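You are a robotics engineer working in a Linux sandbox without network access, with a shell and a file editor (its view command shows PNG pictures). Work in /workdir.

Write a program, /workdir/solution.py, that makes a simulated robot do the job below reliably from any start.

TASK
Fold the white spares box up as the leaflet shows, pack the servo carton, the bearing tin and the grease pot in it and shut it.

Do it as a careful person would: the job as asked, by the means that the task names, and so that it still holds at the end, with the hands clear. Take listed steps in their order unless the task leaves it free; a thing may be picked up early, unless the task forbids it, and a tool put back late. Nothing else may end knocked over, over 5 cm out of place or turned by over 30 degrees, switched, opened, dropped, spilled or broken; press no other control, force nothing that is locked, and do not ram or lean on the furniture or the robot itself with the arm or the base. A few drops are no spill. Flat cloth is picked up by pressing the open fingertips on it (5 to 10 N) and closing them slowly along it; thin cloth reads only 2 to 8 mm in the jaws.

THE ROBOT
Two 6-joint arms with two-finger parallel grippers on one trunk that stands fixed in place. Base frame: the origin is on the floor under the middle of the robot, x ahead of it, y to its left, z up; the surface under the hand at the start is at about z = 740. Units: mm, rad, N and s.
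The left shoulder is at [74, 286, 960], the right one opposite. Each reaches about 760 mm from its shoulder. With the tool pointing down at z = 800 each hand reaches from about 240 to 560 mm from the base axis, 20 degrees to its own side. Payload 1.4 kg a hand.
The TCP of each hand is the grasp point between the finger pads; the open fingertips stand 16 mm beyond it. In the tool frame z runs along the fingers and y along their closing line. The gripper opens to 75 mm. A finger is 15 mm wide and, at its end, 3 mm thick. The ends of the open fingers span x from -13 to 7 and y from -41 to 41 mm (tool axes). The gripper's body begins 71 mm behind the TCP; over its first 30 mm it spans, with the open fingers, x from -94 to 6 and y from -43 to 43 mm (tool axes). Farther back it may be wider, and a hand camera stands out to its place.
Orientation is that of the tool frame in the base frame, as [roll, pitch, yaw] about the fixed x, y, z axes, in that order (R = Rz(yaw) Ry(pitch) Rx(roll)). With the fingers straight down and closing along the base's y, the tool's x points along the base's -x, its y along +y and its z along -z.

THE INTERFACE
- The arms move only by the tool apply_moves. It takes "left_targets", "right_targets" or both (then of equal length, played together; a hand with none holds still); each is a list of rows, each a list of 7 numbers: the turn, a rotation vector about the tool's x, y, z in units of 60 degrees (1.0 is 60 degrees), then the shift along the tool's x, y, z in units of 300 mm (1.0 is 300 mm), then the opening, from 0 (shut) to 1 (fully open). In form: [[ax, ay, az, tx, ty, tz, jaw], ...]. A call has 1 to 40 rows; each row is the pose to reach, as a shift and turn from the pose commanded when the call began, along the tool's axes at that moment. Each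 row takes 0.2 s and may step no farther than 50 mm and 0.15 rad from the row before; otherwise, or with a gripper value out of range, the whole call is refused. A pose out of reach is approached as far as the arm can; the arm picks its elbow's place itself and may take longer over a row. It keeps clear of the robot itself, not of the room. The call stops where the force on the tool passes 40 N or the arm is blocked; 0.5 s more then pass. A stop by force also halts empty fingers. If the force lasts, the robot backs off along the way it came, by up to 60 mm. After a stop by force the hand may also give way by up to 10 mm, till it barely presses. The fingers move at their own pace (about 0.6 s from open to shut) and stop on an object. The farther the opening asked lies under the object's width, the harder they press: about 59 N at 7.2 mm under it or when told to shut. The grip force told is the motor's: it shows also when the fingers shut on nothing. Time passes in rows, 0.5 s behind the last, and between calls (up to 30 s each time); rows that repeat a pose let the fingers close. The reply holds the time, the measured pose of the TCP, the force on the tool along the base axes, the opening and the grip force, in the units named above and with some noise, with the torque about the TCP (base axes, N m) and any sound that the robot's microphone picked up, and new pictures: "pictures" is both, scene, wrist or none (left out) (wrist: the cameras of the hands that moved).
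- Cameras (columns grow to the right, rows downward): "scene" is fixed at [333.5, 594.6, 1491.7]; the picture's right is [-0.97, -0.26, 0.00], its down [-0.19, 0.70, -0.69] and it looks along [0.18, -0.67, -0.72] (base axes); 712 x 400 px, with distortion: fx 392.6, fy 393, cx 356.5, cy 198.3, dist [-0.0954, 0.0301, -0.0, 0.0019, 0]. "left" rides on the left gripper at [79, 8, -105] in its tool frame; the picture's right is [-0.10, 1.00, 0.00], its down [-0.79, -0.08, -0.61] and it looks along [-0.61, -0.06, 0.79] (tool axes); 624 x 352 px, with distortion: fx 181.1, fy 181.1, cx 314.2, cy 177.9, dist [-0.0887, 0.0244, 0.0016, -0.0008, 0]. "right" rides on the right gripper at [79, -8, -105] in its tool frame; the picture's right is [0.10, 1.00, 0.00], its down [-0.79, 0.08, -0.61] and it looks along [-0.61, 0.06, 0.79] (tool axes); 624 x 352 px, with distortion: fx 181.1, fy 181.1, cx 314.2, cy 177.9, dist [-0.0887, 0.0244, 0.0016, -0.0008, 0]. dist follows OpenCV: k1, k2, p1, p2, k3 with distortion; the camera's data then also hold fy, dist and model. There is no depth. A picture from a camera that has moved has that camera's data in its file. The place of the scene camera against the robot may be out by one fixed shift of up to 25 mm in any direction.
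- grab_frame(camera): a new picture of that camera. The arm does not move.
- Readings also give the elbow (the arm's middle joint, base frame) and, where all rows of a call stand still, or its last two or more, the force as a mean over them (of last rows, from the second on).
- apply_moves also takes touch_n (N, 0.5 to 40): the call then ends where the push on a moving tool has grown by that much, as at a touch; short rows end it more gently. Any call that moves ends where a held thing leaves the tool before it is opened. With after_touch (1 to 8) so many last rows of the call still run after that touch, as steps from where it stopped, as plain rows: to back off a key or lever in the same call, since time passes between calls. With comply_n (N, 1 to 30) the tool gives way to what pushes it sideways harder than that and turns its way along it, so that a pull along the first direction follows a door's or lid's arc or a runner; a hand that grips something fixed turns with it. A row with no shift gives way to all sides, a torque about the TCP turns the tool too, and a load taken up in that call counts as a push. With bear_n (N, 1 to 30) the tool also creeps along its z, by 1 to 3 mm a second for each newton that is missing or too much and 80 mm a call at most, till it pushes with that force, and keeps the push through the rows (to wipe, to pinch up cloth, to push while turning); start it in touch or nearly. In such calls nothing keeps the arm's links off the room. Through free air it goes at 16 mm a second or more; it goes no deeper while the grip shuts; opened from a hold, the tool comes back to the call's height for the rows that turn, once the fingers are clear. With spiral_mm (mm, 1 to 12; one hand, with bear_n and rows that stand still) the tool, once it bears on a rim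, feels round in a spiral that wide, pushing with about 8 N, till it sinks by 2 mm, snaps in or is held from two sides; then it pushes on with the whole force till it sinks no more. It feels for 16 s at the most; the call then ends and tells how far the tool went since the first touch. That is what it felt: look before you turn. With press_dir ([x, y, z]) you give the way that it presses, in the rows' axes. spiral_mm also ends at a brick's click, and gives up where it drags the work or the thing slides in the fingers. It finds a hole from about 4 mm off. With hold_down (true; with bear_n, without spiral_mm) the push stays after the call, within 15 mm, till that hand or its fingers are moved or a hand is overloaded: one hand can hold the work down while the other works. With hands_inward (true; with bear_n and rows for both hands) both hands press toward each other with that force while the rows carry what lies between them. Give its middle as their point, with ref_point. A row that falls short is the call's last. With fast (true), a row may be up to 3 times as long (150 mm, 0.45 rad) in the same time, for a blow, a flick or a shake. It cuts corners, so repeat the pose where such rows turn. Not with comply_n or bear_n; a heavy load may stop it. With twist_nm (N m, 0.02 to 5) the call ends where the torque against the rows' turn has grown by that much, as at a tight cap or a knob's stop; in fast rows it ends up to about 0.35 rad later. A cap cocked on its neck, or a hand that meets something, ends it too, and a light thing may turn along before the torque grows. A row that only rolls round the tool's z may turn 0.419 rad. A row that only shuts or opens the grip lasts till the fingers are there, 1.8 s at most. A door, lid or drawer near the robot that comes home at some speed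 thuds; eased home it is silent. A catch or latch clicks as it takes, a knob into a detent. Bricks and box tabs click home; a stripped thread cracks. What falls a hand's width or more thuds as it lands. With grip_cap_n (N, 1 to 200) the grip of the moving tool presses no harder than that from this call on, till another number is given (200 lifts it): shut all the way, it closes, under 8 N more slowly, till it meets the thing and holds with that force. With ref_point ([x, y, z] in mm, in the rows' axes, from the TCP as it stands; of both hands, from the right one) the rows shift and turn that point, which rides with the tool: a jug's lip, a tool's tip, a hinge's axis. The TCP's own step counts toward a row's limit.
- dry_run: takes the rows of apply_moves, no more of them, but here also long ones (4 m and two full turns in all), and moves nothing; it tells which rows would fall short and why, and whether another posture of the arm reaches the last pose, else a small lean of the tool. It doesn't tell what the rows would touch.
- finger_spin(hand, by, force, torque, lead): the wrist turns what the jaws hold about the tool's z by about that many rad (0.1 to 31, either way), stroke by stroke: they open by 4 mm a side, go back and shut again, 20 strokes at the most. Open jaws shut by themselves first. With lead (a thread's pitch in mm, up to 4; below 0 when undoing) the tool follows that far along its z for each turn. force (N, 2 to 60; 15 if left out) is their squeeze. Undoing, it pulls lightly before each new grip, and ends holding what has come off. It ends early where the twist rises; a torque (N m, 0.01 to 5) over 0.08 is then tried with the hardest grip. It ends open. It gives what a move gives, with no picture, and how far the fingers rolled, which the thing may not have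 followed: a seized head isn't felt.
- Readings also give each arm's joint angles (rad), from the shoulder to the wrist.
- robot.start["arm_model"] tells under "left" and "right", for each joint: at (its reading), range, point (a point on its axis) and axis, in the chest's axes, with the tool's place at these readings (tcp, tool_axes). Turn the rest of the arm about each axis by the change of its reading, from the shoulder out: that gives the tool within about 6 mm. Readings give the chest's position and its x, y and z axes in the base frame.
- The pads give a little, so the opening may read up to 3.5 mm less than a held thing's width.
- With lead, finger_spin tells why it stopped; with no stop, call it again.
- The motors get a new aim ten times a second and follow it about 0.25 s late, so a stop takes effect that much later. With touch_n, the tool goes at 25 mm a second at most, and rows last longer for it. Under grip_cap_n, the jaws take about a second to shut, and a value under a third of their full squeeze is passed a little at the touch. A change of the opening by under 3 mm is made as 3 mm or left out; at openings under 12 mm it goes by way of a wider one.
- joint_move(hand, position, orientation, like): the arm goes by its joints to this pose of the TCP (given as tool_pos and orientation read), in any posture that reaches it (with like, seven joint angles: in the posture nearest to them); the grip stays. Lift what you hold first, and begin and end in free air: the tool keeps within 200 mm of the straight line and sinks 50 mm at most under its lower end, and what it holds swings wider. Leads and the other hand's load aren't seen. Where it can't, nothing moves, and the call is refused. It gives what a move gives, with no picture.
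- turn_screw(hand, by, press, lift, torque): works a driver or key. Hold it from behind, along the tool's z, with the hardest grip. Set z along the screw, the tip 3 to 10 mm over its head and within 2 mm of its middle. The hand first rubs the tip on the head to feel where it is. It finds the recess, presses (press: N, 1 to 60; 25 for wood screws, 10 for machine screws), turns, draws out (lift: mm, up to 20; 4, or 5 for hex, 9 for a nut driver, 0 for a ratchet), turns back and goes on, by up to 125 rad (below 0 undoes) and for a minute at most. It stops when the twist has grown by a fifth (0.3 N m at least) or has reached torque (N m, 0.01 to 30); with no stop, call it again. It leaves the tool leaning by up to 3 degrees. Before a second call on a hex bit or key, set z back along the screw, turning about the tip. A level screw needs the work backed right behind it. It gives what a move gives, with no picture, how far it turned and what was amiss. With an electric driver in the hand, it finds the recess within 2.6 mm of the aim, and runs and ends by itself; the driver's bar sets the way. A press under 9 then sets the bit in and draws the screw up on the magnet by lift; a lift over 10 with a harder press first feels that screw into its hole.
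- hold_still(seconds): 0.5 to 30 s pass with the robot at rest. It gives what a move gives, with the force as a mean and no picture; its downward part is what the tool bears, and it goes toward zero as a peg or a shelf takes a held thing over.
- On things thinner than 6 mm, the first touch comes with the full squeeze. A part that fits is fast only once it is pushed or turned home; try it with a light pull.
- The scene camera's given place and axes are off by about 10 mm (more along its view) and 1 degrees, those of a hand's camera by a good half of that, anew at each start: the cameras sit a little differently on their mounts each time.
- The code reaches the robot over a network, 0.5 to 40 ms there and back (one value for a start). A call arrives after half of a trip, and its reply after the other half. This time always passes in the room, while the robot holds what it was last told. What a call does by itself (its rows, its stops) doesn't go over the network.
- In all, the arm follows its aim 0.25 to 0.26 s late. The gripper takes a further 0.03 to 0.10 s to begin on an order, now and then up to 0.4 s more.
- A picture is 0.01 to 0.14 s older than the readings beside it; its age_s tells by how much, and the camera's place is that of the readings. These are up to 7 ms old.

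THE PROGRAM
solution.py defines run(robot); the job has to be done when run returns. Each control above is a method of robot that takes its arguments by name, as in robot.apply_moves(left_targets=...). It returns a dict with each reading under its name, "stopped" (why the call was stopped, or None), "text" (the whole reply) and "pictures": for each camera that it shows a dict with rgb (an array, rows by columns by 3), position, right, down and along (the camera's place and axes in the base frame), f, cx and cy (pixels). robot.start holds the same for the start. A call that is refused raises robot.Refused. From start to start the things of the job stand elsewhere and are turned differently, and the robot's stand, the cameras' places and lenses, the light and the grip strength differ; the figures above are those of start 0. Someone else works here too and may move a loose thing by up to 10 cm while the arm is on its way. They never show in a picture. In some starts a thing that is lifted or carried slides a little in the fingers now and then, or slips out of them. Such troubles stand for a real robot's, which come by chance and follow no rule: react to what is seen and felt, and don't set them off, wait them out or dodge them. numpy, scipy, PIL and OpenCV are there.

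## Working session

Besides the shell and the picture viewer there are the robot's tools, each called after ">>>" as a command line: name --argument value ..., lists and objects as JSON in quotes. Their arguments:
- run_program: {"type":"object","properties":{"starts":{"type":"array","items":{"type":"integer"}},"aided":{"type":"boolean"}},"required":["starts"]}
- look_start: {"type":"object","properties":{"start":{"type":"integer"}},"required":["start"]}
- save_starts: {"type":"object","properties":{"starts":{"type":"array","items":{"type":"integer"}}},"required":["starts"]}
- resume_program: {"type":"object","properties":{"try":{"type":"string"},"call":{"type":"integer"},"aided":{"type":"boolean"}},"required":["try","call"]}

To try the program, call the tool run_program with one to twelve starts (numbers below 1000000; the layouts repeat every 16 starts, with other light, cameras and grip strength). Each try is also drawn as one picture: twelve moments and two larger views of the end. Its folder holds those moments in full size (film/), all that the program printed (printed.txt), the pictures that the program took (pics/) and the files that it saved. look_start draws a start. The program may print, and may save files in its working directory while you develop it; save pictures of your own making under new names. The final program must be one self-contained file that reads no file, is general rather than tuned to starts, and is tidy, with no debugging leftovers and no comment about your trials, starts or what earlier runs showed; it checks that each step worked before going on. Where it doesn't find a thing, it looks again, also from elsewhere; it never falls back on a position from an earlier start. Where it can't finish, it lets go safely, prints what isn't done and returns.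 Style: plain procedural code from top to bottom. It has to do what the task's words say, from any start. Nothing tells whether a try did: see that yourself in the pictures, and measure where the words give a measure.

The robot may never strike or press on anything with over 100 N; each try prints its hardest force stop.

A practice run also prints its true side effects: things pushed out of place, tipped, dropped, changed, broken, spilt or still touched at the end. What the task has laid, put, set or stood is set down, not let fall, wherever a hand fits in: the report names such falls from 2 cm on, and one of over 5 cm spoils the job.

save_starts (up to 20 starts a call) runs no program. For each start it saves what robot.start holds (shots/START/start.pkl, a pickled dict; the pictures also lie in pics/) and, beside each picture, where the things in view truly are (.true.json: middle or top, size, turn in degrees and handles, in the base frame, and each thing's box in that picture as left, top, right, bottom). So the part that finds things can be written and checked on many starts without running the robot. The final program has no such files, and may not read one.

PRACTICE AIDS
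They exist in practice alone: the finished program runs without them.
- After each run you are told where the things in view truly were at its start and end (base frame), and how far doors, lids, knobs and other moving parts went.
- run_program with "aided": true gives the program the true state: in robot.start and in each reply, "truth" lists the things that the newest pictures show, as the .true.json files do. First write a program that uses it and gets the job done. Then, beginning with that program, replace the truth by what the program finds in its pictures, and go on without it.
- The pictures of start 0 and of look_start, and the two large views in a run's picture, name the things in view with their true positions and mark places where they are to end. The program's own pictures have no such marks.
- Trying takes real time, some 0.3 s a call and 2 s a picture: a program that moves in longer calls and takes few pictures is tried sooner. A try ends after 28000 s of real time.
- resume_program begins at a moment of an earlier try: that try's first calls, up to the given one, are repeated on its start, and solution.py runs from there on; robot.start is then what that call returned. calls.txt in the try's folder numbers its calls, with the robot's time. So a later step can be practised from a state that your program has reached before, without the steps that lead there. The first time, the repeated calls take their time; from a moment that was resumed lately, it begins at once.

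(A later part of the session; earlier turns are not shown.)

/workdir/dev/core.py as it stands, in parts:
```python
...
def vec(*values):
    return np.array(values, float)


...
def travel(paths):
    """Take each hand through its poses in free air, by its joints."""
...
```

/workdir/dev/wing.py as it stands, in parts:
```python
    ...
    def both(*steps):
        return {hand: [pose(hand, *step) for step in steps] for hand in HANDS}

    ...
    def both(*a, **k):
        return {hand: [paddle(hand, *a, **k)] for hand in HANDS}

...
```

```bash
cd /workdir && cat dev/lid.py dev/nip.py dev/shut.py
```

```text
def tilted(frame, degrees):
    """A frame tipped forward over the front wall's foot."""
    origin, axes = frame
    turn, foot = about("x", degrees), vec(0, -75.6, 0)
    return origin + axes @ (foot - turn @ foot), axes @ turn


def lid_place(x=385.0):
    return vec(x, -105 * S["mirror"], np.radians(0 if S["mirror"] > 0 else 180))


def press_ears():
    """Bend the back ears right round to their walls, so that they stay clear of the back crease."""
    hand, other = S["lid hand"], S["front hand"]
    S["tag"] = "press"
    travel({other: [at(0, -70.6, 80, 0, (0, 0), 45)]})
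    move({other: [at(0, -70.6, 20, 0, (0, 0), 45)]})
    move({other: [at(0, -70.6, 20, 0, (0, 0), 5)]}, rest=4)
    move({other: [at(0, -70.6, 20, 0, (0, 0), 5, -10 * UP)]})
    for side in (-1, 1):
        def pose(degrees, force=0.0, z=30):
            c, s = np.cos(np.radians(degrees)), np.sin(np.radians(degrees))
            return reachable(hand, at((91.5 - 43 * s) * side, 70.7 + 43 * c, z, -90, (6 * side, -33), 0, (-force * side * c, -force * s, 0)))

        travel({hand: [raised(hand, pose(40), 85)]})
        move({hand: [pose(40), pose(70, 0.3), pose(100, 1), pose(125, 1.6), pose(150, 2.2), pose(168, 3.5)]}, step=10, rest=3)
        tsay("  pressed %s" % np.round(in_box(hand_pose(hand)[0])), None)
        move({hand: [pose(150), pose(120), pose(95), pose(70), pose(65, z=85)]}, step=15)
        tsay("  back", None)
        expect(panel("back ear", side), 92, 5)
    travel({hand: [ready(hand)]})
    checkpoint("pressed")
    raise_back()


def raise_back():
    hand, other = S["lid hand"], S["front hand"]
    S["tag"] = "back"
    start, goal = S["x"][[BOX, BOX + 1, BOX + 5]], lid_place()
    change = np.r_[goal[:2] - start[:2], wrap(goal[2] - start[2])]

    def grip(z, jaw, share=0.0, tilt=0.0):
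        return at(0, -70.6, z, 0, (0, 0), jaw, frame=tilted(plan_frame(start + share * change), tilt))

    tsay("pinched %s %s" % (S["reply"][other + "_opening"], S["reply"][other + "_grip_force"]), None)
    move({other: [grip(22, 5, f) for f in (0, 0.5, 1)]}, step=15)
    S["x"][[BOX, BOX + 1, BOX + 5]] = start + change
    loosen_box(8, 3)
    tsay("moved %s" % look(hand), None)
    say(S["x"][[BOX, BOX + 1, BOX + 5]] * vec(1, 1, 57.3))

    def pose(y, z, lean, forward=0.0, up=0.0):
        return reachable(hand, at(0, y, z, 0, (0, -lean), 0, (0, -forward, up)))

    travel({hand: [pose(345, 90, 45)]})
    move({other: [grip(22, 5, 1, 10)], hand: [pose(335, 10, 45)]}, step=10)
    tsay("tilted", None)
    move({hand: [pose(272, 8, 45)]}, step=15)
    move({other: [(*grip(20, 5, 1)[:3], -4 * UP)], hand: [pose(266, 22, 45, 0, 0.6)]}, step=10)
    tsay("under", None)
    for a in (30, 45, 60, 75, 90, 103):
        c, s = np.cos(np.radians(a)), np.sin(np.radians(a))
        move({hand: [pose(74 + 190 * c + 3 * s, 190 * s - max(45 - a, 0) * 0.7, 45, 1.4 * s, 1.4 * c)]}, step=20, rest=1)
        tsay("  %d %s" % (a, np.round(in_box(hand_pose(hand)[0]))), None)
    snap("scene")
    checkpoint("upright")
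    move({hand: [pose(74 + 190 * np.cos(np.radians(a)), 190 * np.sin(np.radians(a)), 45) for a in (85, 70, 55, 42)]}, step=20)
    tsay("let go", None)
    move({hand: [pose(275, 165, 45), pose(265, 225, 35)]})
    checkpoint("raised")
    flatten()


def flatten():
    hand, other = S["lid hand"], S["front hand"]

    def pose(a, force=0.0, lever=120):
        c, s = np.cos(np.radians(a)), np.sin(np.radians(a))
        return reachable(hand, at(0, 74 + lever * c, 3 + lever * s, 0, (0, -10), 0, (0, force * s, -force * c)))

    move({hand: [raised(hand, pose(62), 200), pose(62)]})
    for a, f in ((45, 0.5), (30, 1), (15, 2), (0, 4)):
        move({hand: [pose(a, f)]}, step=12, rest=1)
        tsay("  %d %s" % (a, np.round(in_box(hand_pose(hand)[0]))), None)
    S["robot"].hold_still(seconds=3)
    move({hand: [pose(15, 1), pose(30), pose(45), pose(62), raised(hand, pose(62), 200)]}, step=12)
    tsay("flattened once", None)
    S["reply"] = S["robot"].hold_still(seconds=10)
    tsay("later")
    move({other: [(*aimed_pose(other)[:2], 45, np.zeros(3))]}, rest=3)
    lift_off(other, height=85)
    tsay("free")
    checkpoint("flat")


def nip(hand, crease, way, length, heading, lean=(0, 0), degrees=36, press=26.0, grip=15.0):
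    """Raise a flat panel: one finger presses behind its crease, the other grips its cut edge and tips it up."""
    way, (origin, axes) = vec(*way, 0), plan_frame()
    spin = np.cross(axes @ way, UP)

    def pose(inner, tilt, width, jaw, z=CARD, down=0.0, lift=0.0):
        c, s = np.cos(np.radians(tilt)), np.sin(np.radians(tilt))
        tip, tool, _, _ = at(*(vec(*crease, z + s * width / 2) + way * (inner + c * width / 2)), heading, lean)
        return tip, rot(spin * np.radians(tilt)) @ tool, jaw, np.r_[-UP * down, spin * c * width / 2 * (down + 2 * lift)]

    def state():
        tip, tool = hand_pose(hand)
        along = tool[:, 1] * np.sign(tool[:, 1] @ axes @ way)
        width = S["reply"][hand + "_opening"]
        return (in_box(tip - along * width / 2) - vec(*crease, 0)) @ way, np.degrees(np.arcsin(along[2])), width

    def show(label):
        tsay("  %s %s g%.0f F%s" % (label, np.round(state(), 1), S["reply"][hand + "_grip_force"], np.round(S["reply"][hand + "_force"] @ axes)), None)

    inner = length + 8 - JAW
    travel({hand: [raised(hand, pose(inner, -2, JAW, JAW), 70)]})
    move({hand: [pose(inner, -2, JAW, JAW, 12), pose(inner, -2, JAW, JAW, 3), pose(inner, -2.3, JAW, JAW, 3, 16, -6)]})
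    move({hand: [pose(inner, -2.3, JAW - 8, 0, 3, 16, -6)]}, rest=4, grip_cap_n=6)
    move({hand: [pose(inner, -2.3, JAW - 8, 0, 3, press, -6)]})
    move({hand: [pose(inner, -2.3, JAW - 8, 0, 3, press, -6)]}, rest=1, grip_cap_n=grip)
    show("shut")
    inner, _, width = state()
    path = []
    for angle in np.radians(np.linspace(0, degrees, 4)[1:]):
        out, up = length * np.cos(angle) + width - length, length * np.sin(angle) - CARD
        path.append(pose(inner, np.degrees(np.arctan2(up, out)), np.hypot(up, out), 0, 3, press, 5))
    move({hand: path}, step=6)
    held = S["reply"][hand + "_opening"] > width - 9
    show("up %s" % held)
    move({hand: [(*aimed_pose(hand)[:2], JAW, np.zeros(3))]}, grip_cap_n=200)
    lift_off(hand, height=70)
    return held


def bend_over(hand, other, name, crease, way, length, heading, lean, moment, end):
    """Get under a panel's raised edge and bend it to an angle from which it springs back to about upright."""
    way, lever, angle = vec(*way, 0), length - 15, fold(name)
    first = length * np.sin(np.radians(angle)) - 3

    def pose(out, z, inward=0.0, up=0.0):
        return reachable(hand, at(*(vec(*crease, z) + way * out), heading, lean, 0, UP * up - way * inward))

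    def finger():
        place = in_box(hand_pose(hand)[0]) - vec(*crease, 0)
        return place @ way, place[2]

    def spot(degrees):
        c, s = np.cos(np.radians(degrees)), np.sin(np.radians(degrees))
        if degrees < 90:
            return off + length * c, max(length * s - np.interp(degrees, (72, 90), (first, 15)), 3)
        return off + lever * c, lever * s + 1.5 - 1.5 * c

    def push(degrees, effort):
        c, s = np.cos(np.radians(degrees)), np.sin(np.radians(degrees))
        reach, along = np.interp(degrees, (75, 95), (length, lever)), np.interp(degrees, (35, 70), (2.5, 0.7))
        return effort / reach * vec(s, c) + along * vec(c, -s)

    def go(goal):
        move({hand: [goal], other: [brace(other, -0.5 * goal[3])]}, step=8, rest=1)

    edge = length * np.cos(np.radians(angle))
    travel({hand: [pose(edge + 14, 70)]})
    move({hand: [pose(edge + 14, 3), pose(edge, 3, 2.5)]}, step=10, rest=1)
    off = np.clip(finger()[0] - edge, -3, 7)
    tsay("  touch %s off %.1f" % (np.round(finger()), off), None)
    effort, aim, lift = 0.45 * moment, angle, 0.0
    for _ in range(20):
        aim = min(max(angle + 18, aim), end)
        go(pose(*spot(aim), *push((angle + aim) / 2, effort) + vec(0, lift)))
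        out, z = finger()
        angle = np.degrees(max(np.arccos(np.clip((out - off) / length, -1, 1)) * (out > off), np.arctan2(z - 1.5, out - off) % (2 * np.pi)))
        tsay("  aim %.0f m%.0f l%.1f got %.0f %s F%s" % (aim, effort, lift, angle, np.round([out - off, z]), np.round(S["reply"][hand + "_force"] @ plan_frame()[1])), None)
        if angle > end - 6 or np.hypot(out - off, z) > length + 4:
            S["robot"].hold_still(seconds=20)
            break
        if 30 < angle < 70:
            first = np.clip(length * np.sin(np.radians(angle)) - z, 9, 16)
        effort = np.clip(effort + 1.6 * (aim - angle - 4), 0.3 * moment, 1.5 * moment)
        lift = np.clip(lift + 0.2 * (spot(aim)[1] - z), -3, 4) if angle < 60 else lift / 2
    go(pose(*spot(min(angle, end))))
    back = [pose(*spot(a)) for a in (130, 90) if a < angle]
    move({hand: back + [pose(spot(min(angle, 60))[0] + 8, spot(min(angle, 90))[1]), pose(edge + 8 if angle < 90 else off + 28, 75)]}, step=10)
    tsay("  off", None)


def fold_lid_panels(only=None):
    L, F = S["lid hand"], S["front hand"]
    for tag, crease, way, length, heading, lean, spot in (
            (panel("wing", 1), (87.2, 210), (1, 0), 41.3, -90, (-8, -25), (-18, 185, 90, (15, 30))),
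            (panel("wing", -1), (-87.2, 210), (-1, 0), 41.3, -90, (8, -25), (22, 185, 45, (0, 33))),
            ("flap", (0, 262.6), (0, 1), 43.4, 0, (0, -10), (0, 175, 0, (5, 28)))):
        if only and tag != only:
            continue
        S["tag"] = tag
        for press, grip in ((25, 15),) * 3:
            if fold(tag) > 19:
                break
            try:
                nip(L, crease, way, length, heading, (0, -10) if way[0] else (0, 0), 44, press, grip)
            except Trouble as e:
                say("TROUBLE", str(e)[:60])
                move({L: [(*aimed_pose(L)[:2], JAW, np.zeros(3))]}, rest=3, grip_cap_n=200)
                lift_off(L)
            travel({L: [reachable(L, at(0, 300, 110, 0, (0, -10), JAW))]})
            snap("scene"), snap(L), cheat_box()
            if fold(tag) > 19:
                break
        hold(F, *spot)
        bend_over(L, F, tag, crease, way, length, heading, lean, 215 if way[0] else 275, 170)
        travel({L: [reachable(L, at(0, 300, 110, 0, (0, -10), JAW))]})
        lift_off(F, height=90)
        travel({F: [ready(F)]})
        snap("scene"), snap(L), snap(F), cheat_box()
        tsay(tag, None)
        checkpoint(tag)


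def lid_panels():
    park(S["lid hand"])
    travel({S["front hand"]: [ready(S["front hand"])]})
    snap("scene"), cheat_box()
    fold_lid_panels()


def nips():
    L, F = S["lid hand"], S["front hand"]
    for tag, hand, crease, way, length, heading, lean in [
            ("side+", L, (91.5, 0), (1, 0), 50.5, -90, (0, -10)), ("side-", F, (-91.5, 0), (-1, 0), 50.5, 90, (0, 15)), ("top", F, (-10, -125), (0, -1), 55.5, 0, (0, 0)), ("wing+", L, (87.2, 210), (1, 0), 41.3, -90, (0, 0)), ("flap", L, (30, 262.6), (0, 1), 43.4, 0, (0, 0))]:
        S["tag"] = tag
        for _ in range(2):
            try:
                ok = nip(hand, crease, way, length, heading, lean)
            except Trouble as e:
                say("TROUBLE", e)
                move({hand: [(*aimed_pose(hand)[:2], JAW, np.zeros(3))]}, rest=3, grip_cap_n=200)
                lift_off(hand)
                ok = False
            travel({hand: [ready(hand)]})
            loosen_box(4, 2)
            snap("scene")
            cheat()
            look(hand)
            if ok: break
        park(hand)
        tsay(tag)


def near_wing():
    fold_lid_panels("wing-")


def way2(degrees):
    return vec(np.cos(np.radians(degrees)), np.sin(np.radians(degrees)))


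def grip_front(hand, force=6.0):
    def pose(z, jaw, down=0.0):
        return reachable(hand, at(0, -70.6, z, 0, (0, 0), jaw, (0, 0, -down)))

    travel({hand: [pose(80, 45)]})
    move({hand: [pose(20, 45)]})
    move({hand: [pose(20, 5)]}, rest=4)
    move({hand: [pose(20, 5, force)]})


def let_go(hand, height=85):
    move({hand: [(*aimed_pose(hand)[:2], 30, np.zeros(3))]}, rest=2)
    lift_off(hand, height=height)


def slide_box(hand, goal):
    start = S["x"][[BOX, BOX + 1, BOX + 5]]
    change = np.r_[goal[:2] - start[:2], wrap(goal[2] - start[2])]
    move({hand: [reachable(hand, at(0, -70.6, 21, 0, (0, 0), 5, frame=plan_frame(start + f * change))) for f in (0, 0.5, 1)]}, step=15)
    S["x"][[BOX, BOX + 1, BOX + 5]] = start + change
    loosen_box(8, 3)
    move({hand: [(*aimed_pose(hand)[:3], -6 * UP)]})


def shut():
    hand, other = S["lid hand"], S["front hand"]
    S["tag"] = "shut"
    grip_front(other)
    slide_box(other, vec(375, 20 * S["mirror"], np.radians(0 if S["mirror"] > 0 else 180)))
    snap("scene"), cheat_box()

    def pose(y, z, forward=0.0, up=0.0, lean=45):
        return reachable(hand, at(0, y, z, 0, (0, -lean), 0, (0, -forward, up)))

    travel({hand: [pose(300, 80)]})
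    move({hand: [pose(295, 6), pose(250, 6)]}, step=15)
    tsay("under", None)
    for a in (20, 40, 60, 80):
        c, s = way2(a)
        move({hand: [pose(74 + 160 * c + 3 * s, 160 * s - max(45 - a, 0) * 0.7, 1.4 * s, 1.4 * c)]}, step=20, rest=1)
        tsay("  %d %s" % (a, np.round(in_box(hand_pose(hand)[0]))), None)
    checkpoint("half")
    shut2()


def shut2():
    hand, other = S["lid hand"], S["front hand"]

    def cradle(total, back=None, share=1.0, out=0.0, width=26, elevation=None, down=0.0):
        back = min(total, 91) if back is None else back
        elevation = np.clip(total - 45, 42, 112) if elevation is None else elevation
        corner = vec(74.1, 1.5) + 51 * way2(back) + 137.5 * way2(total) + 2 * way2(total - 45)
        q, p = width * way2(total - elevation)
        y, z = corner + (q * way2(total + 90) - p * way2(total)) / 2 + out * way2(elevation)
        force = (np.interp(total, (50, 90, 105, 118), (0.3, 1.6, 2.2, 0)) * way2(total + 90) - np.interp(total, (100, 118), (1.5, 0)) * way2(total)
                 + np.interp(total, (100, 112, 140, 180), (0, 5, 3.5, 2.5)) * vec(-0.1, -1))
        return reachable(hand, at(0, y, z, 0, (0, elevation - 90), width, (0, *(share * force - vec(0, down)))))

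    def go(label, *poses):
        move({hand: list(poses)}, step=12, rest=1)
        tsay("  %s miss %s" % (label, np.round(in_box(hand_pose(hand)[0]) - in_box(aimed_pose(hand)[0]))), None)

    tip, tool, jaw, force = cradle(86, 79, width=42)
    go("over", (tip + 13 * UP, tool, jaw, force))
    snap(hand), snap(other)
    go(100, cradle(100, 88, width=34))
    go(112, cradle(112))
    snap(other), snap("scene")
    let_go(other, 30)
    tsay("open", None)
    move({other: [reachable(other, at(0, -76, 74, 0, (0, 14), 30)), reachable(other, at(0, -190, 100, 0, (0, 35), JAW))]})
    tsay("alone", None)
    checkpoint("cradled")
    for t, b in ((125, 91), (138, 90), (148, 89), (156, 87), (163, 85), (169, 85), (175, 87)):
        go(t, cradle(t, b))
        if t in (148, 163):
            snap(other)
    snap(other)
    go("level", cradle(179, 90, elevation=92))
    go("press", cradle(181, 91, elevation=90, down=10))
    snap(other)
    checkpoint("pressed")
    lift_off(hand, height=130)
    tsay("free")
    S["reply"] = S["robot"].hold_still(seconds=5)
    snap(other)
    tsay("later")
```

```bash
cd /workdir && cat dev/wing.py dev/dbg.py dev/dry.py dev/x5.py dev/x8.py dev/x9.py; cat mk.sh rs.py o.sh
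```

```text
def lid_frame(back, lid):
    """Origin on the lid's crease; axes across the lid, along it and out of its inner face."""
    return vec(0, *(vec(74.1, 1.5) + 51 * way2(back))), about("x", back + lid)


def boxed(tip, tool, jaw, force=(0, 0, 0)):
    """A pose given in the box's own frame."""
    origin, axes = vec(*S["x"][BOX:BOX + 2], TABLE), rot(UP * S["x"][BOX + 5])
    return origin + axes @ tip, axes @ tool, jaw, axes @ vec(*force)


def unboxed(point):
    return (point - vec(*S["x"][BOX:BOX + 2], TABLE)) @ rot(UP * S["x"][BOX + 5])


def wing_tool(side, degrees):
    """In the lid's frame: fingers toward the crease, their bulk along a wing that stands at an angle."""
    out = vec(side * way2(degrees)[0], 0, way2(degrees)[1])
    return np.array([-out, np.cross(vec(0, -1, 0), -out), vec(0, -1, 0)]).T


def twist_wings(end=80):
    origin, axes = lid_frame(fold("back"), fold("lid"))

    def pose(hand, degrees, jaw, along=100.0, least=12):
        side = SIDE[hand]
        out = -wing_tool(side, degrees)[:, 0]
        return boxed(origin + axes @ (vec(87.2 * side, along, 0) + 24 * out), axes @ wing_tool(side, max(degrees, least)), jaw)

    def both(*steps):
        return {hand: [pose(hand, *step) for step in steps] for hand in HANDS}

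    travel(both((0, 40, 170)))
    move(both((0, 40, 135), (0, 40)), step=20)
    tsay("astride", None)
    move(both((5, 0)), rest=3, grip_cap_n=25)
    tsay("pinched %s" % [S["reply"][h + "_opening"] for h in HANDS], None)
    move(both(*[(a, 0) for a in np.linspace(20, end, 4)]), step=8, rest=2)
    tsay("twisted", None)
    move(both((end - 18, 0), (40, 0)), step=8)
    move(both((40, 14)), rest=2, grip_cap_n=200)
    move(both((40, 14, 160)), step=20)
    tsay("wings", None)


def paddle(hand, back, lid, wing=94.0, push=0.0, force=(0, 0), out=0.0, up=0.0):
    """The back of the closed fingers flat against a wing."""
    side, (origin, axes) = SIDE[hand], lid_frame(back, lid)
    cross = back + lid - min(back + lid, np.interp(back + lid, (80, 110), (80, 92)))
    tool = about("x", -cross) @ wing_tool(side, 90)
    tool = tool @ about("x", 6 * side * np.sign(tool[0, 1]))
    turn = about("y", -side * (wing - 90))
    middle = vec(side * 87.2, 108, 0) + turn @ vec(side * 5.0, 0, 28)
    tip = middle - turn @ tool @ vec(-4, 0, -14) + vec(side * out, up, 0)
    return boxed(origin + axes @ tip, axes @ turn @ tool, 0.0, (-side * push, *force))


def squeeze_shut():
    back, lid = fold("back"), fold("lid")
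    out = 41.3 * np.cos(np.radians(min(fold("wing+"), fold("wing-"))))

    def both(*a, **k):
        return {hand: [paddle(hand, *a, **k)] for hand in HANDS}

    def show(label):
        tsay("  %s %s" % (label, " ".join("%s/%s" % (np.round(unboxed(hand_pose(h)[0]) - unboxed(aimed_pose(h)[0])).astype(int), np.round(S["reply"][h + "_force"] @ rot(UP * S["x"][BOX + 5])).astype(int)) for h in HANDS)), None)

    move(both(back, lid, out=out + 14, up=60))
    move(both(back, lid, out=out + 14))
    move(both(back, lid, out=out + 2, push=3), step=6, rest=1)
    show("touch")
    for share in (0.7, 0.35, 0):
        move(both(back, lid, out=out * share, push=9.5), step=5, rest=1)
        show("in")
    snap("scene"), snap("left")
    checkpoint("squeezed")
    squeeze2()


def squeeze2():
    def both(*a, **k):
        return {hand: [paddle(hand, *a, **k)] for hand in HANDS}

    def show(label):
        tsay("  %s %s" % (label, " ".join("%s/%s" % (np.round(unboxed(hand_pose(h)[0]) - unboxed(aimed_pose(h)[0])).astype(int), np.round(S["reply"][h + "_force"] @ rot(UP * S["x"][BOX + 5])).astype(int)) for h in HANDS)), None)

    for back, lid, forward, down in ((56, 27, 0.8, 2), (68, 31, 0.9, 2), (80, 36, 1, 2), (89, 40, 1, 1.8), (90, 50, 0.7, 1.8), (90, 60, 0.5, 2), (90, 68, 0.3, 2.5)):
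        move(both(back, lid, push=9.5, force=(-forward, -down)), step=8, rest=1)
        show("%d,%d" % (back, lid))
        if back in (68, 89) or lid == 68:
            snap("scene"), snap("left")
    checkpoint("down")
    move(both(90, 68, push=0), step=8)
    move({hand: [paddle(hand, 90, 68, out=25), raised(hand, paddle(hand, 90, 68, out=25), 130)] for hand in HANDS}, step=10)
    tsay("released")
    park("right")
    checkpoint("released")
    press_lid()


def press_lid():
    def pose(z, down=0.0):
        return reachable("left", at(25, -42, z, -90, (0, -5), 0, (0, 0, -down)))

    travel({"left": [pose(165)]})
    move({"left": [pose(110), pose(90, 2), pose(70, 4), pose(52, 6), pose(50, 10)]}, step=10, rest=2)
    tsay("pressed", None)
    lift_off("left", height=150)
    tsay("free")
    S["reply"] = S["robot"].hold_still(seconds=20)
    snap("left")
    tsay("later")


def see():
    for camera in ("scene",) + HANDS:
        snap(camera), cheat_box()


def pre_close():
    hand, other = S["lid hand"], S["front hand"]
    S["tag"] = "pre"
    grip_front(other)
    slide_box(other, vec(385, -30 * S["mirror"], np.radians(0 if S["mirror"] > 0 else 180)))
    snap("scene"), cheat_box()

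    def pose(y, z, forward=0.0, up=0.0, lean=45):
        return reachable(hand, at(0, y, z, 0, (0, -lean), 0, (0, -forward, up)))

    def cradle(total, back=None, share=1.0, out=0.0, width=26):
        back = min(total, 91) if back is None else back
        elevation = np.clip(total - 45, 42, 112)
        corner = vec(74.1, 1.5) + 51 * way2(back) + 137.5 * way2(total) + 2 * way2(total - 45)
        q, p = width * way2(total - elevation)
        y, z = corner + (q * way2(total + 90) - p * way2(total)) / 2 + out * way2(elevation)
        force = (np.interp(total, (50, 90, 105, 118), (0.3, 1.6, 2.2, 0)) * way2(total + 90) - np.interp(total, (100, 118), (1.5, 0)) * way2(total)
                 + np.interp(total, (100, 112, 140), (0, 4.5, 2.5)) * vec(-0.1, -1))
        return reachable(hand, at(0, y, z, 0, (0, elevation - 90), width, (0, *(share * force))))

    travel({hand: [pose(300, 80)]})
    move({hand: [pose(295, 6), pose(250, 6)]}, step=15)
    move({hand: [pose(74 + 160 * c + 3 * s, 160 * s - max(45 - a, 0) * 0.7, 1.4 * s, 1.4 * c) for a in (20, 40, 60, 80) for c, s in [way2(a)]]}, step=20)
    tip, tool, jaw, force = cradle(86, 79, width=42)
    move({hand: [(tip + 13 * UP, tool, jaw, force), cradle(100, 88, width=34), cradle(112)]}, step=12, rest=1)
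    let_go(other, 30)
    move({other: [reachable(other, at(0, -76, 74, 0, (0, 14), 30)), reachable(other, at(0, -190, 100, 0, (0, 35), JAW))]})
    move({hand: [cradle(125), cradle(137)]}, step=12, rest=10)
    tsay("bent", None)
    move({hand: [cradle(125, None, 0.7), cradle(112, 80, 0.3), cradle(95, 66, 0.2), cradle(80, 55, 0), cradle(66, 44, 0, 6, 40), cradle(66, 44, 0, 50, 50)]}, step=12)
    park(hand)
    see()
    tsay("rest", None)
    checkpoint("bent")
    turn_box()


def turn_box():
    other = S["front hand"]
    S["tag"] = "turn"
    grip_front(other)
    slide_box(other, vec(400, 0, np.pi / 2))
    let_go(other, 110)
    S["mirror"] = 1
    travel({hand: [easy(hand, vec(400, 200 * SIDE[hand], TABLE + 170))] for hand in HANDS})
    see()
    tsay("turned", None)
    checkpoint("turned")
    wings()


def wings():
    S["tag"] = "twist"
    twist_wings()
    see()
    checkpoint("twisted")
    S["tag"] = "squeeze"
    squeeze_shut()


def from_flat():
    park(S["lid hand"])
    travel({S["front hand"]: [ready(S["front hand"])]})
    snap("scene"), cheat_box()
    fold_lid_panels("flap")
    pre_close()


# ---- development only
import pickle, copy, time
np.set_printoptions(suppress=True)
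LOG=[]
def note(kind,reply,shot=None,*more):
    e={'kind':kind,'wall':time.time(),'tag':S.get('tag'),'more':more,'x':S['x'].copy(),'aim':dict(S['aim']),'sent':dict(S['sent']),'drift':dict(S['drift'])}
    if reply is not None: e['reply']={k:v for k,v in reply.items() if k not in('pictures','text')}; e['text']=[l for l in reply.get('text','').split('\n') if not l.startswith(('left_','right_','chest','clock')) and 'joints allow' not in l]
    if reply is not None and 'truth' in reply: S['truth']=reply['truth']
    if reply is not None:
        for k,v in reply.items():
            if 'sound' in k or 'heard' in k or 'micro' in k or (k=='stopped' and v): say('!!',k,str(v)[:70])
    if kind=='snap': e['shot']={k:v for k,v in shot.items() if k!='smooth'}; e['cov']=S['cov'].astype(np.float64)
    if kind=='fit' and 'x' in shot: e['x']=shot['x']
    LOG.append(e)
OUT=[]
def say(*a):
    OUT.append(' '.join(str(np.round(v,1)) if isinstance(v,(np.ndarray,float)) else str(v) for v in a))
def dump():
    pickle.dump({'ck':CK,'log':LOG,'model':S['model'],'mount':S['mount'],'S':{k:v for k,v in S.items() if k not in('robot','reply')}},open('log.pkl','wb'))
    open('out.txt','w').write('\n'.join(OUT)+'\n')
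NAMES={'left side':'side-','right side':'side+','left front ear':'front ear-','right front ear':'front ear+','left back ear':'back ear-','right back ear':'back ear+','front wall':'front','wall top':'top','inner wall':'inner','back wall':'back','lid':'lid','lid flap':'flap','left lid wing':'wing-','right lid wing':'wing+'}
def tangles(tr=None):
    return {NAMES[t['name'][17:]]:t['now'] for t in (tr or S.get('truth',[])) if 'now' in t and t['name'][17:] in NAMES}
def tbox(tr=None):
    for t in (tr or S.get('truth',[])):
        if t['name']=='white spares box': return t['centre'],t['yaw'],t['tilt']
def tsay(label,cam='scene'):
    if cam: snap(cam)
    b=tbox(); now={k:round(v) for k,v in tangles().items()}
    if b: now['box']='%d,%d,%d,%d,%d'%(b[0][0],b[0][1],b[0][2]-741,b[1],b[2])
    ch={k:v for k,v in now.items() if (v!=SEEN.get(k) if k=='box' else abs(v-SEEN.get(k,0))>1)}; SEEN.update(ch)
    say(label,'|',' '.join('%s=%s'%(k.replace(' ear','E').replace('front','F').replace('back','B') if 'ear' in k else k,v) for k,v in sorted(ch.items())))
SEEN={}
def cheat():
    for k,v in tangles().items(): expect(k,v,0.5)
CK={}
class Counted:
    def __init__(s,r,n): s.r=r; s.n=n; s.Refused=r.Refused; s.start=r.start
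    def __getattr__(s,k):
        f=getattr(s.r,k)
        def g(**kw):
            s.n+=1
            return f(**kw)
        return g
def checkpoint(name):
    CK[name]=(S['robot'].n,copy.deepcopy({k:({a:b for a,b in v.items() if a!='pictures'} if k=='reply' else v) for k,v in S.items() if k!='robot'}))
    say('CK',name,S['robot'].n)
def run(robot):
    try:
        if 'RESUME' in globals():
            import base64
            n,st=pickle.loads(base64.b64decode(RESUME)); S.update(st); S['robot']=Counted(robot,n)
            globals()[ENTRY]()
        else: job(Counted(robot,0))
    except Exception as e:
        import traceback; say('EXC',repr(e),[(f.name,f.lineno) for f in traceback.extract_tb(e.__traceback__)])
        try: S['tag']='exc'; tsay('at exc')
        except Exception: pass
    checkpoint('end'); dump()
def cheat_box():
    cheat(); b=tbox()
    if b:
        p=vec(60,0,0)+about('z',2)@(vec(*b[0][:2],0)-vec(60,0,0))+vec(2,4,0); yaw=b[1]+2
        if 0: say('   est',S['x'][[BOX,BOX+1,BOX+5]]*vec(1,1,57.3),'true',np.array([p[0],p[1],yaw]))
        loosen_box(3,1); S['x'][[BOX,BOX+1]]=p[:2]; S['x'][BOX+5]+=wrap(np.radians(yaw)-S['x'][BOX+5])
# offline clearance check: dry.py 'code' [x y yaw mirror]
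import sys,pickle,collections
import numpy as np
np.set_printoptions(precision=1,suppress=True,linewidth=170)
src=''.join(open('/workdir/dev/%s.py'%n).read() for n in ('core','job','lid','nip','shut','wing'))
exec(src); NCORE=open('/workdir/dev/core.py').read().count('\n')
st=pickle.load(open('/workdir/shots/8/start.pkl','rb'))
class R: start=st
begin(R)
nop=lambda *a,**k:None
cheat_box=cheat=note=say=tsay=checkpoint=settle=resync=nop
look=lambda *a:100
class DD(dict):
    def __missing__(s,k): return 67.0 if 'opening' in k or 'grip' in k else np.zeros(3)
S['reply']=DD(); S['robot'].hold_still=nop
def tangles(): return {}
def read_joints(h,r=None): return S['aim'][h]
def hand_pose(h): return aimed_pose(h)[:2]
NM=['tip','finger','fback','body','cyl','cam','stick','j5','wrist','fore']; RAD=np.array([4,12,14,18,31,17,7,49,53,40.])
def spheres(h,q,jaw):
    tip,Rm,ax,P=forward(h,q); out=[]
    T=lambda *v:tip+Rm@vec(*v)
    for s in(-1,1):
        out+=[(0,T(0,s*(jaw/2+1),-4)),(1,T(-10,s*(jaw/2+2),-35)),(2,T(-8,s*(jaw/2+8),-70)),(2,T(-45,s*(jaw/2+8),-68)),(2,T(-80,s*(jaw/2+8),-80))]
        out+=[(3,T(x,s*25,-105)) for x in(-12,-44,-76)]
    out+=[(4,T(-44,0,-z)) for z in(125,155,185)]
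    out+=[(5,T(86,8*SIDE[h],-131))]+[(6,T(-44+130*f,8*SIDE[h]*f,-165+34*f)) for f in(.4,.6,.8)]
    out+=[(7,P[4]),(8,P[3]),(8,(P[3]+P[4])/2)]
    e=P[2]; u=unit(P[3]-e); n=np.cross(u,ax[2])
    out+=[(9,P[3]+(e-P[3])*f+n*60*f*.8) for f in(.15,.3,.45,.6)]
    return np.array([k for k,_ in out]),np.array([p for _,p in out])
def plate(frames,name,p):
    o,A=frames[name]; l=(p-o)@A; ol=PANELS[name][3].astype(np.float32)
    d=np.array([max(0,-cv2.pointPolygonTest(ol,(float(a),float(b)),True)) for a,b in l[:,:2]])
    return np.hypot(d,l[:,2])-1.5
REP=collections.OrderedDict(); ROWS=collections.Counter()
def rec(k,v,w):
    d=REP.setdefault(S.get('tag'),{})
    if k not in d or v<d[k][0]:
        f=sys._getframe(2); ch=[]
        while f and f.f_code.co_name!='<module>':
            if f.f_code.co_name not in('play','move','travel','go'): ch.append('%s:%d'%(f.f_code.co_name,f.f_lineno-NCORE))
            f=f.f_back
        d[k]=(v,w+('@'+'<'.join(ch[:2]) if k!='far' and v<15 else ''))
def play(tracks,**o):
    fr=panel_frames(S['x']); n=max(map(len,tracks.values())); ROWS[S.get('tag')]+=n+2.5
    for i in range(n):
        for h,t in tracks.items(): S['aim'][h],S['jaw'][h],S['push'][h]=t[i]
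        sp={h:spheres(h,S['aim'][h],S['jaw'][h]) for h in HANDS}
        (k,p),(k2,p2)=sp['left'],sp['right']; d=np.linalg.norm(p[:,None]-p2,axis=2)-RAD[k][:,None]-RAD[k2]
        a,b=np.unravel_index(d.argmin(),d.shape); rec('arms',d.min(),NM[k[a]]+'/'+NM[k2[b]])
        def led(h):
            q=S['aim'][h]; return q+wind_up(h,q,S['push'][h])*1.07
        (k,p),(k2,p2)=[spheres(h,led(h),S['jaw'][h]) for h in HANDS]; d=np.linalg.norm(p[:,None]-p2,axis=2)-RAD[k][:,None]-RAD[k2]
        a,b=np.unravel_index(d.argmin(),d.shape); rec('arms',d.min(),'C:'+NM[k[a]]+'/'+NM[k2[b]])
        for h,kk,pp in (('left',k,p),('right',k2,p2)):
            q=led(h); lo,hi=S['model'][h]['range'].T; m=np.minimum(q-lo,hi-q)+.05; rec('joint',100*m.min(),'C:%s%d'%(h[0],m.argmin()+1))
            d=np.hypot(np.maximum(pp[:,0]-160,0),np.maximum(pp[:,2]-875,0))-RAD[kk]; d[kk==9]=999; rec('beam',d.min(),'C:'+h[0]+NM[kk[d.argmin()]])
        for h in tracks:
            k,p=sp[h]; q=S['aim'][h]; lo,hi=S['model'][h]['range'].T; m=np.minimum(q-lo,hi-q); rec('joint',100*m.min(),'%s%d'%(h[0],m.argmin()+1))
            d=np.hypot(np.maximum(p[:,0]-160,0),np.maximum(p[:,2]-875,0))-RAD[k]; d[k==9]=999; rec('beam',d.min(),h[0]+NM[k[d.argmin()]])
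            d=p[:,0]+RAD[k]-.3*(p[:,2]-740); rec('far',-d.max(),h[0]+NM[k[d.argmax()]])
            d=(p[:,2]-740-RAD[k]); d[k==0]=99; rec('table',d.min(),h[0]+NM[k[d.argmin()]])
            for name in PANELS:
                if abs(fr[name][1][2,2])<.999 or fr[name][0][2]>745:
                    d=plate(fr,name,p)-RAD[k]
                    if d.min()<6: rec(h[0]+':'+name,d.min(),NM[k[d.argmin()]])
def report():
    for t,d in REP.items(): print('%-11s %3.0fs'%(t,ROWS[t]*.2),' '.join('%s=%d(%s)'%(k,v,w) for k,(v,w) in d.items() if v<{'arms':40,'joint':25,'beam':40,'table':8}.get(k,99)))
if __name__=='__main__':
    x,y,yaw,m=[float(v) for v in sys.argv[2:6]] if len(sys.argv)>2 else (380,30,20,1)
    S['mirror']=m=int(m); S['lid hand'],S['front hand']=HANDS[::m]
    S['x'][[BOX,BOX+1,BOX+5]]=x,y*m,np.radians(yaw if m>0 else 180-yaw)
    for h in HANDS: p=parked(h); S['aim'][h]=joints_for(h,p,home_joints(h,p[0]))
    snap=nop
    def setf(**k):
        for n,v in k.items():
            for c in CREASES:
                if c.rstrip('+-')==n.replace('_',' '): expect(c,v,1)
    try: exec(sys.argv[1])
    except Trouble as e:
        import traceback; print('TROUBLE',e,[(f.name,f.lineno-src.count('\n',0,src.index("# ------------------------------------------------------------ the job's"))+2) for f in traceback.extract_tb(e.__traceback__)][2:])
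    report()
def job(robot):
    begin(robot); S['tag']='find'; find_blank(); say('scene',S['x'][BOX:BOX+6])
    for h in HANDS: survey(h,VIEWS[:2])
    checkpoint('seen'); S['tag']='drag'
    drag_blank(work_place())
    for h in HANDS: survey(h,VIEWS)
    checkpoint('placed')
    folds()
def probe():
    hand, other = S["front hand"], S["lid hand"]
    def pose(wall, bend, forward, down, lean, jaw=None, off=0):
        a, b, c = np.radians([wall, wall + 0.55 * bend, wall + bend])
        y, z = (vec(-74.1, 1.5) + 50.9 * vec(-np.cos(a), np.sin(a)) + 7 * vec(-np.cos(b), np.sin(b))
                + 38 * vec(-np.cos(c), np.sin(c)) - (1.5 + off) * vec(np.sin(c), np.cos(c)))
        jaw = min(JAW, (y + 77) / np.cos(np.radians(lean))) if jaw is None else jaw
        return reachable(hand, at(-6, y, z, 0, (0, lean), jaw, (0, forward, -down), 1))
    def go(p, **o):
        move({hand: [p]}, step=6, rest=3, **o)
        tip, tool = hand_pose(hand)
        tsay("  %s F%s j%.1f g%.0f" % (np.round(in_box(tip)), np.round(S["reply"][hand + "_force"] @ plan_frame()[1]), S["reply"][hand + "_opening"], S["reply"][hand + "_grip_force"]), None)
    steer(hand, [pose(80, 90, -2.5, 5.5, 20, 75), pose(81, 105, -2, 6, 20, 72)], 3.5)
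    steer(hand, [pose(84, 122, -2, 6, 15, 56), pose(87, 137, -2, 4.5, 10, 42), pose(89, 150, -1, 2.5, 5)], 4, tries=1)
    for jaw in (21, 17.5, 14, 10.5):
        go(at(-6, -76 + jaw / 2, 17, 0, (0, 0), jaw, (0, 0, -2)))
    snap(other)
    for down in (8, 15, 22):
        go(at(-6, -71, 17, 0, (0, 0), 10.5, (0, 0, -down)))
    snap(other)
    for jaw in (14, 17.5, 25):
        go(at(-6, -76 + jaw / 2, 14, 0, (0, 0), jaw, (0, 0, -3)))
    snap(other)
def probe2():
    hand, other = S["front hand"], S["lid hand"]
    def go(p, **o):
        move({hand: [p]}, step=6, rest=3)
        tip, tool = hand_pose(hand)
        tsay("  %s F%s j%.1f g%.0f" % (np.round(in_box(tip)), np.round(S["reply"][hand + "_force"] @ plan_frame()[1]), S["reply"][hand + "_opening"], S["reply"][hand + "_grip_force"]), None)
    for jaw, down in ((9.5, 0), (9.5, 10), (9.5, 20), (13, 10), (25, 0)):
        go(at(-6, -73, 9, 0, (0, 0), jaw, (0, 0, -down)))
    snap(other)
    checkpoint("squeezed")
    go(at(-6, -73, 70, 0, (0, 0), 25))
    go(at(-6, -71, 70, 0, (0, 0), 0))
    for down in (5, 15, 22): go(at(-6, -71, 56, 0, (0, 0), 0, (0, 0, -down)))
    lift_off(hand, height=80)
    inspect(other)
    snap("scene")
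    tsay("rolled", None)
    checkpoint("rolled")
#!/bin/bash
cd /workdir; cat "$@" > solution.py
#!/usr/bin/env python3
# rs.py RUN[_startN] CKNAME ENTRY : append the checkpoint to solution.py; prints try and call for resume_program
import sys,glob,pickle,base64,os
d=[x for x in sorted(glob.glob('/workdir/runs/*')) if os.path.basename(x).lstrip('0')==sys.argv[1] or os.path.basename(x).lstrip('0').split('_')[0]==sys.argv[1]][0]
ck=pickle.load(open(d+'/log.pkl','rb'))['ck'][sys.argv[2]]
open('/workdir/solution.py','a').write('\nRESUME=%r\nENTRY=%r\n'%(base64.b64encode(pickle.dumps(ck)),sys.argv[3]))
print('try',os.path.basename(d),'call',ck[0])
#!/bin/bash
cd /workdir; for d in $(ls -d runs/* | tail -${1:-1}); do echo "== $d"; tail -n ${2:-200} $d/out.txt; done
```

```bash
cd /workdir && python - <<'E'
import re
s=open('dev/wing.py').read()
s=s.replace("along=100.0, least=12","along=100.0, least=24").replace("travel(both((0, 40, 170)))","travel(both((0, 40, 160)))").replace("vec(400, 0, np.pi / 2)","vec(425, 0, np.pi / 2)")
open('dev/wing.py','w').write(s)
E
python dev/dry.py 'setf(side=90,front_ear=90,back_ear=92,front=90,top=83,inner=96,back=7,wing=0,flap=98)
n=[0]
def see():
    n[0]+=1
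    setf(back=44,lid=24,wing=40 if n[0]>2 else 0)
pre_close()' 384 -108 -2 1
```

```text
pre          33s arms=20(fback/wrist) joint=6(l4@pre_close:873) far=-477(lj5) r:front=-10(finger@grip_front:645<pre_close:849) r:top=-11(finger@grip_front:645<pre_close:849) r:inner=-11(finger@grip_front:644<pre_close:849) l:lid=-3(tip@pre_close:868) l:flap=-13(finger@pre_close:868)
turn         16s joint=21(l4) far=-507(rj5) r:front=-10(finger@grip_front:645<turn_box:886) r:top=-11(finger@grip_front:645<turn_box:886) r:inner=-11(finger@grip_front:645<turn_box:886) r:front ear+=3(finger@slide_box:656<turn_box:887) r:side+=-9(finger@slide_box:656<turn_box:887)
twist        13s arms=34(cam/cam) joint=4(r6@twist_wings:759<wings:899) far=-408(rfback) l:wing+=-4(tip@twist_wings:762<wings:899) r:wing-=-4(tip@twist_wings:762<wings:899) l:flap=4(finger@twist_wings:764<wings:899) r:flap=4(finger@twist_wings:764<wings:899)
squeeze      31s arms=30(C:j5/j5) joint=8(l4@press_lid:831<squeeze2:824) far=-524(lj5) l:wing+=-5(tip@squeeze_shut:799<wings:903) r:wing-=-5(tip@squeeze_shut:799<wings:903) l:flap=4(finger@squeeze_shut:799<wings:903) r:flap=4(finger@squeeze_shut:799<wings:903) l:side+=0(tip@squeeze2:814<squeeze_shut:803) r:side-=0(tip@squeeze2:814<squeeze_shut:803)
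```

```bash
cd /workdir && ./mk.sh dev/core.py dev/job.py dev/lid.py dev/nip.py dev/shut.py dev/wing.py dev/x5.py dev/dbg.py && ./rs.py 33 flat from_flat
```

```text
try 033_start0 call 268
```

>>> resume_program --try "033_start0" --call 268 --aided true

```text
start 0: the program ran to its end; ended at 567 s after 71 calls; force stops 0; side effects: none; picture: runs/044_start0/film.png
truly, at the start (base frame, mm): white spares box middle [419.0, -33.0, 741.0], turned 28.0 degrees; servo carton middle [520.0, -328.0, 750.0], turned 93.0 degrees; white spares box inside top [418.0, -31.0, 743.0], turned 28.0 degrees; bearing tin middle [435.0, -281.0, 749.0], turned -64.0 degrees; grease pot middle [580.0, -243.0, 750.0], turned -107.0 degrees; white spares box left back ear middle [269.0, -1.0, 741.0], turned to 0.0 degrees (shut 90.0, open 0.0); white spares box left lid wing middle [231.0, 90.0, 741.0], turned to 0.0 degrees (shut 90.0, open 0.0); white spares box back wall middle [372.0, 55.0, 741.0], turned to -0.0 degrees (shut 90.0, open 0.0); white spares box lid middle [326.0, 138.0, 741.0], turned to -0.0 degrees (shut 90.0, open 0.0); white spares box left front ear middle [364.0, -177.0, 741.0], turned to -0.0 degrees (shut 90.0, open 0.0); white spares box left side middle [316.0, -89.0, 741.0], turned to 0.0 degrees (shut 90.0, open 0.0); white spares box lid flap middle [284.0, 217.0, 741.0], turned to 0.0 degrees (shut 90.0, open 0.0); white spares box right lid wing middle [418.0, 191.0, 741.0], turned to 0.0 degrees (shut 90.0, open 0.0); white spares box right back ear middle [475.0, 110.0, 741.0], turned to 0.0 degrees (shut 90.0, open 0.0); white spares box wall top middle [480.0, -146.0, 741.0], turned to -0.0 degrees (shut 90.0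, open 0.0); white spares box inner wall middle [494.0, -171.0, 741.0], turned to -0.0 degrees (shut 90.0, open 0.0)
truly, at the end (base frame, mm): white spares box middle [412.0, -19.0, 741.0], turned 87.0 degrees; servo carton middle [520.0, -328.0, 750.0], turned 93.0 degrees; white spares box inside top [410.0, -18.0, 743.0], turned 87.0 degrees; bearing tin middle [435.0, -281.0, 749.0], turned -64.0 degrees; grease pot middle [580.0, -243.0, 750.0], turned -107.0 degrees; white spares box left lid wing middle [264.0, -118.0, 842.0], turned to 0.2 degrees (shut 90.0, open 0.0); white spares box right lid wing middle [274.0, 95.0, 842.0], turned to 0.2 degrees (shut 90.0, open 0.0); white spares box left side middle [407.0, -110.0, 767.0], turned to 88.9 degrees (shut 90.0, open 0.0); white spares box right side middle [416.0, 73.0, 767.0], turned to 88.9 degrees (shut 90.0, open 0.0); white spares box left back ear middle [339.0, -78.0, 768.0], turned to 91.5 degrees (shut 90.0, open 0.0); white spares box right back ear middle [346.0, 48.0, 768.0], turned to 92.6 degrees (shut 90.0, open 0.0); white spares box lid flap middle [260.0, -11.0, 905.0], turned to 104.1 degrees (shut 90.0, open 0.0); white spares box lid middle [270.0, -12.0, 839.0], turned to 18.9 degrees (shut 90.0, open 0.0); white spares box wall top middle [483.0, -22.0, 793.0], turned to 81.5 degrees (shut 90.0, open 0.0); white spares box inner wall middle [479.0, -22.0, 768.0], turned to 97.6 degrees (shut 90.0, open 0.0); white spares box front wall middle [486.0, -22.0, 767.0], turned to 89.5 degrees (shut 90.0, open 0.0)
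truly, parts that move: white spares box left back ear turns from 90 (shut) to 0 (open) degrees: 0 at the start, 0 to 92.1 on the way, 91.5 at the end; white spares box left lid wing turns from 90 (shut) to 0 (open) degrees: 0 at the start, 0 to 0.3 on the way, 0.2 at the end; white spares box back wall turns from 90 (shut) to 0 (open) degrees: -0 at the start, -0 to 90.6 on the way, 44.2 at the end; white spares box lid turns from 90 (shut) to 0 (open) degrees: -0 at the start, -0 to 42.7 on the way, 18.9 at the end; white spares box left front ear turns from 90 (shut) to 0 (open) degrees: -0 at the start, -0 to 90 on the way, 89.6 at the end; white spares box left side turns from 90 (shut) to 0 (open) degrees: 0 at the start, 0 to 89 on the way, 88.9 at the end; white spares box lid flap turns from 90 (shut) to 0 (open) degrees: 0 at the start, 0 to 172 on the way, 104.1 at the end; white spares box right lid wing turns from 90 (shut) to 0 (open) degrees: 0 at the start, 0 to 0.2 on the way, 0.2 at the end
```

```bash
cd /workdir && ./o.sh; cat dev/view.py | head -60
```

```text
== runs/044_start0
  shut [-21.2  -1.9  66.8] g11 F[ 2.  1. 25.] | back=3 box=378,-123,5,-3,3 front=90 FE-=90 inner=97 side+=89 side-=89 top=82
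  up False [-10.   29.4  50.4] g7 F[ 1. -2. 23.] | box=378,-125,5,-3,3 flap=43
  touch [43.  4.] off 2.4 | BE+=93 BE-=92 box=378,-126,6,-3,5 flap=20
  aim 38 m124 l0.0 got 36 [35. 16.] F[-0.  4. -0.] | flap=37
  aim 54 m121 l0.3 got 50 [28. 24.] F[-0.  3. -2.] | flap=52
  aim 68 m120 l0.6 got 63 [19. 30.] F[ 1.  4. -2.] | flap=65
  aim 81 m121 l0.3 got 75 [11. 32.] F[1. 4. 2.] | flap=77
  aim 93 m125 l0.1 got 90 [ 0. 32.] F[0. 4. 1.] | flap=92
  aim 108 m124 l0.1 got 104 [-7. 30.] F[-1.  4.  0.] | flap=107
  aim 122 m124 l0.0 got 118 [-13.  27.] F[-2.  4.  2.] | flap=120
  aim 136 m124 l0.0 got 131 [-19.  23.] F[-2.  3.  3.] | flap=134
  aim 149 m125 l0.0 got 147 [-24.  17.] F[-2.  3.  4.] | flap=150
  aim 165 m122 l0.0 got 162 [-27.  10.] F[0. 1. 4.] | flap=165
  aim 170 m120 l0.0 got 169 [-28.   7.] F[-1. -0.  5.] | flap=172
  off | flap=104
flap | box=378,-126,0,-3,0 FE+=90
CK flap 306
bent | back=91 box=386,-56,0,-2,0 flap=135 lid=43
rest | back=46 box=385,-78,0,-2,0 flap=104 lid=20
CK bent 326
turned | box=412,-19,0,87,0
CK turned 338
EXC Trouble('the left hand does not reach [233. 112. 920.]') [('run', 1677), ('from_flat', 1614), ('pre_close', 1583), ('turn_box', 1597), ('wings', 1602), ('twist_wings', 1462), ('travel', 363), ('joints_for', 267)]
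at exc | 
CK end 339
import sys,pickle,glob,os
sys.path.insert(0,'/workdir/dev')
import numpy as np,cv2
import core
from core import *
np.set_printoptions(precision=1,suppress=True,linewidth=170)
core.note=lambda *a:None
def load(n=None):
    ds=sorted(glob.glob('/workdir/runs/*'),key=lambda d:int(os.path.basename(d).split('_')[0]))
    d=ds[-1] if n is None else [x for x in ds if str(n) in (os.path.basename(x).lstrip('0'),os.path.basename(x).lstrip('0').split('_')[0])][0]
    D=pickle.load(open(d+'/log.pkl','rb')); S.update(D['S']); return D['log']
def shots(L):
    out=[]
    for i,e in enumerate(L):
        if e['kind']=='snap':
            s=dict(e['shot']); s['smooth']=cv2.GaussianBlur(s['rgb'].astype(np.float32),(0,0),.7); s['i']=i; s['tag']=e['tag']; s['x0']=e['x']; s['cov0']=e['cov']; s['truth']=e['reply'].get('truth')
            s['x1']=L[i+1]['x'] if i+1<len(L) and L[i+1]['kind']=='fit' else None
            s['more']=L[i+1]['more'] if s['x1'] is not None else None
            out.append(s)
    return out
def draw(s,x=None,z=1,crop=None,gamma=.75):
    im=(255*(s['rgb']/255.)**gamma).astype(np.uint8)
    im=cv2.resize(im,None,fx=z,fy=z,interpolation=cv2.INTER_CUBIC)
    if x is not None:
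        v=silhouette(s,x)
        if len(v['points']):
            o,f=find_edges(s,v,np.full(len(v['points']),2.5))
            for p,g in zip(v['pixels'],f&(np.abs(o)<1)): cv2.circle(im,tuple(np.round(((p+.5)*z-.5)*16).astype(int)),14,(0,255,0) if g else (255,0,0),-1,shift=4)
    if crop is not None: im=im[int(crop[1]*z):int(crop[3]*z),int(crop[0]*z):int(crop[2]*z)].copy()
    if s['camera']!='scene': im=im[::-1,::-1].copy()
    cv2.putText(im,'%s %s'%(s.get('k',''),s['tag'] or ''),(4,14),0,.45,(255,255,0),1)
    return im
def sheet(ims,cols,name='a'):
    h=max(i.shape[0] for i in ims); w=max(i.shape[1] for i in ims); rows=-(-len(ims)//cols)
    W=np.zeros((rows*h,cols*w,3),np.uint8)
    for k,i in enumerate(ims): W[k//cols*h:k//cols*h+i.shape[0],k%cols*w:k%cols*w+i.shape[1]]=i
    cv2.imwrite('/workdir/pics/%s.png'%name,W[...,::-1])
def boxcrop(s,w=200,h=170):
    c=project(s,camera_pose('scene',s,s['x0']),box_frame(s['x0'])[0]+[0,0,40]); u=int(np.clip(c[0]-w/2,0,712-w)); v=int(np.clip(c[1]-h/2,0,400-h)); return (u,v,u+w,v+h)
if __name__=='__main__':
    # view.py run sel [o] : sel = python slice or comma list of shot numbers; o = overlay
    L=load(None if sys.argv[1]=='-' else sys.argv[1]); SS=shots(L)
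    for k,s in enumerate(SS): s['k']=k
    if len(sys.argv)==2:
        print(' | '.join('%d %s %s %s'%(s['k'],s['camera'][0],s['tag'],s['more'] or '') for s in SS)); sys.exit()
    sel=[s for part in sys.argv[2].split(',') for s in (eval('SS[%s]'%part) if ':' in part else [SS[int(part)]])]
    opt=sys.argv[3] if len(sys.argv)>3 else ''
    if 's' in opt: sel=[s for s in sel if s['camera']=='scene']
    if 'w' in opt: sel=[s for s in sel if s['camera']!='scene']
    big=2 if 'b' in opt else 1
    ims=[]
    for s in sel:
        x=(s['x1'] if s['x1'] is not None else s['x0']) if 'o' in opt else None
        if s['camera']=='scene': ims.append(draw(s,x,1.6*big,boxcrop(s,200 if 's' in opt else 290,170 if 's' in opt else 165)))
        else: ims.append(draw(s,x,.75*big))
    sheet(ims,max(1,(4 if 's' in opt else 3)//big+(big==2 and 's' not in opt)))
```

```bash
cd /workdir && sed -i 's/along=100.0, least=24/along=100.0, least=30/; s/travel(both((0, 40, 160)))/travel(both((0, 40, 150)))/' dev/wing.py && python dev/dry.py 'setf(side=90,front_ear=90,back_ear=92,front=90,top=83,inner=96,back=45,lid=19,wing=0,flap=104)
def see():
    setf(back=44,lid=20,wing=40)
wings()' 414 -3 89 1;  ./mk.sh dev/core.py dev/job.py dev/lid.py dev/nip.py dev/shut.py dev/wing.py dev/x5.py dev/dbg.py && ./rs.py 44 turned wings
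```

```text
twist        12s joint=3(r6@twist_wings:759<wings:899) far=-354(lfback) l:wing+=-4(tip@twist_wings:762<wings:899) r:wing-=-4(tip@twist_wings:762<wings:899) l:flap=5(finger@twist_wings:764<wings:899) r:flap=5(finger@twist_wings:764<wings:899)
squeeze      31s arms=29(C:j5/j5) joint=6(l4@lift_off:64<press_lid:834) far=-515(lj5) l:wing+=-5(tip@squeeze_shut:799<wings:903) r:wing-=-5(tip@squeeze_shut:799<wings:903) l:flap=3(finger@squeeze_shut:799<wings:903) r:flap=3(finger@squeeze_shut:799<wings:903) l:side+=0(tip@squeeze2:814<squeeze_shut:803) r:side-=0(tip@squeeze2:814<squeeze_shut:803)
try 044_start0 call 338
```

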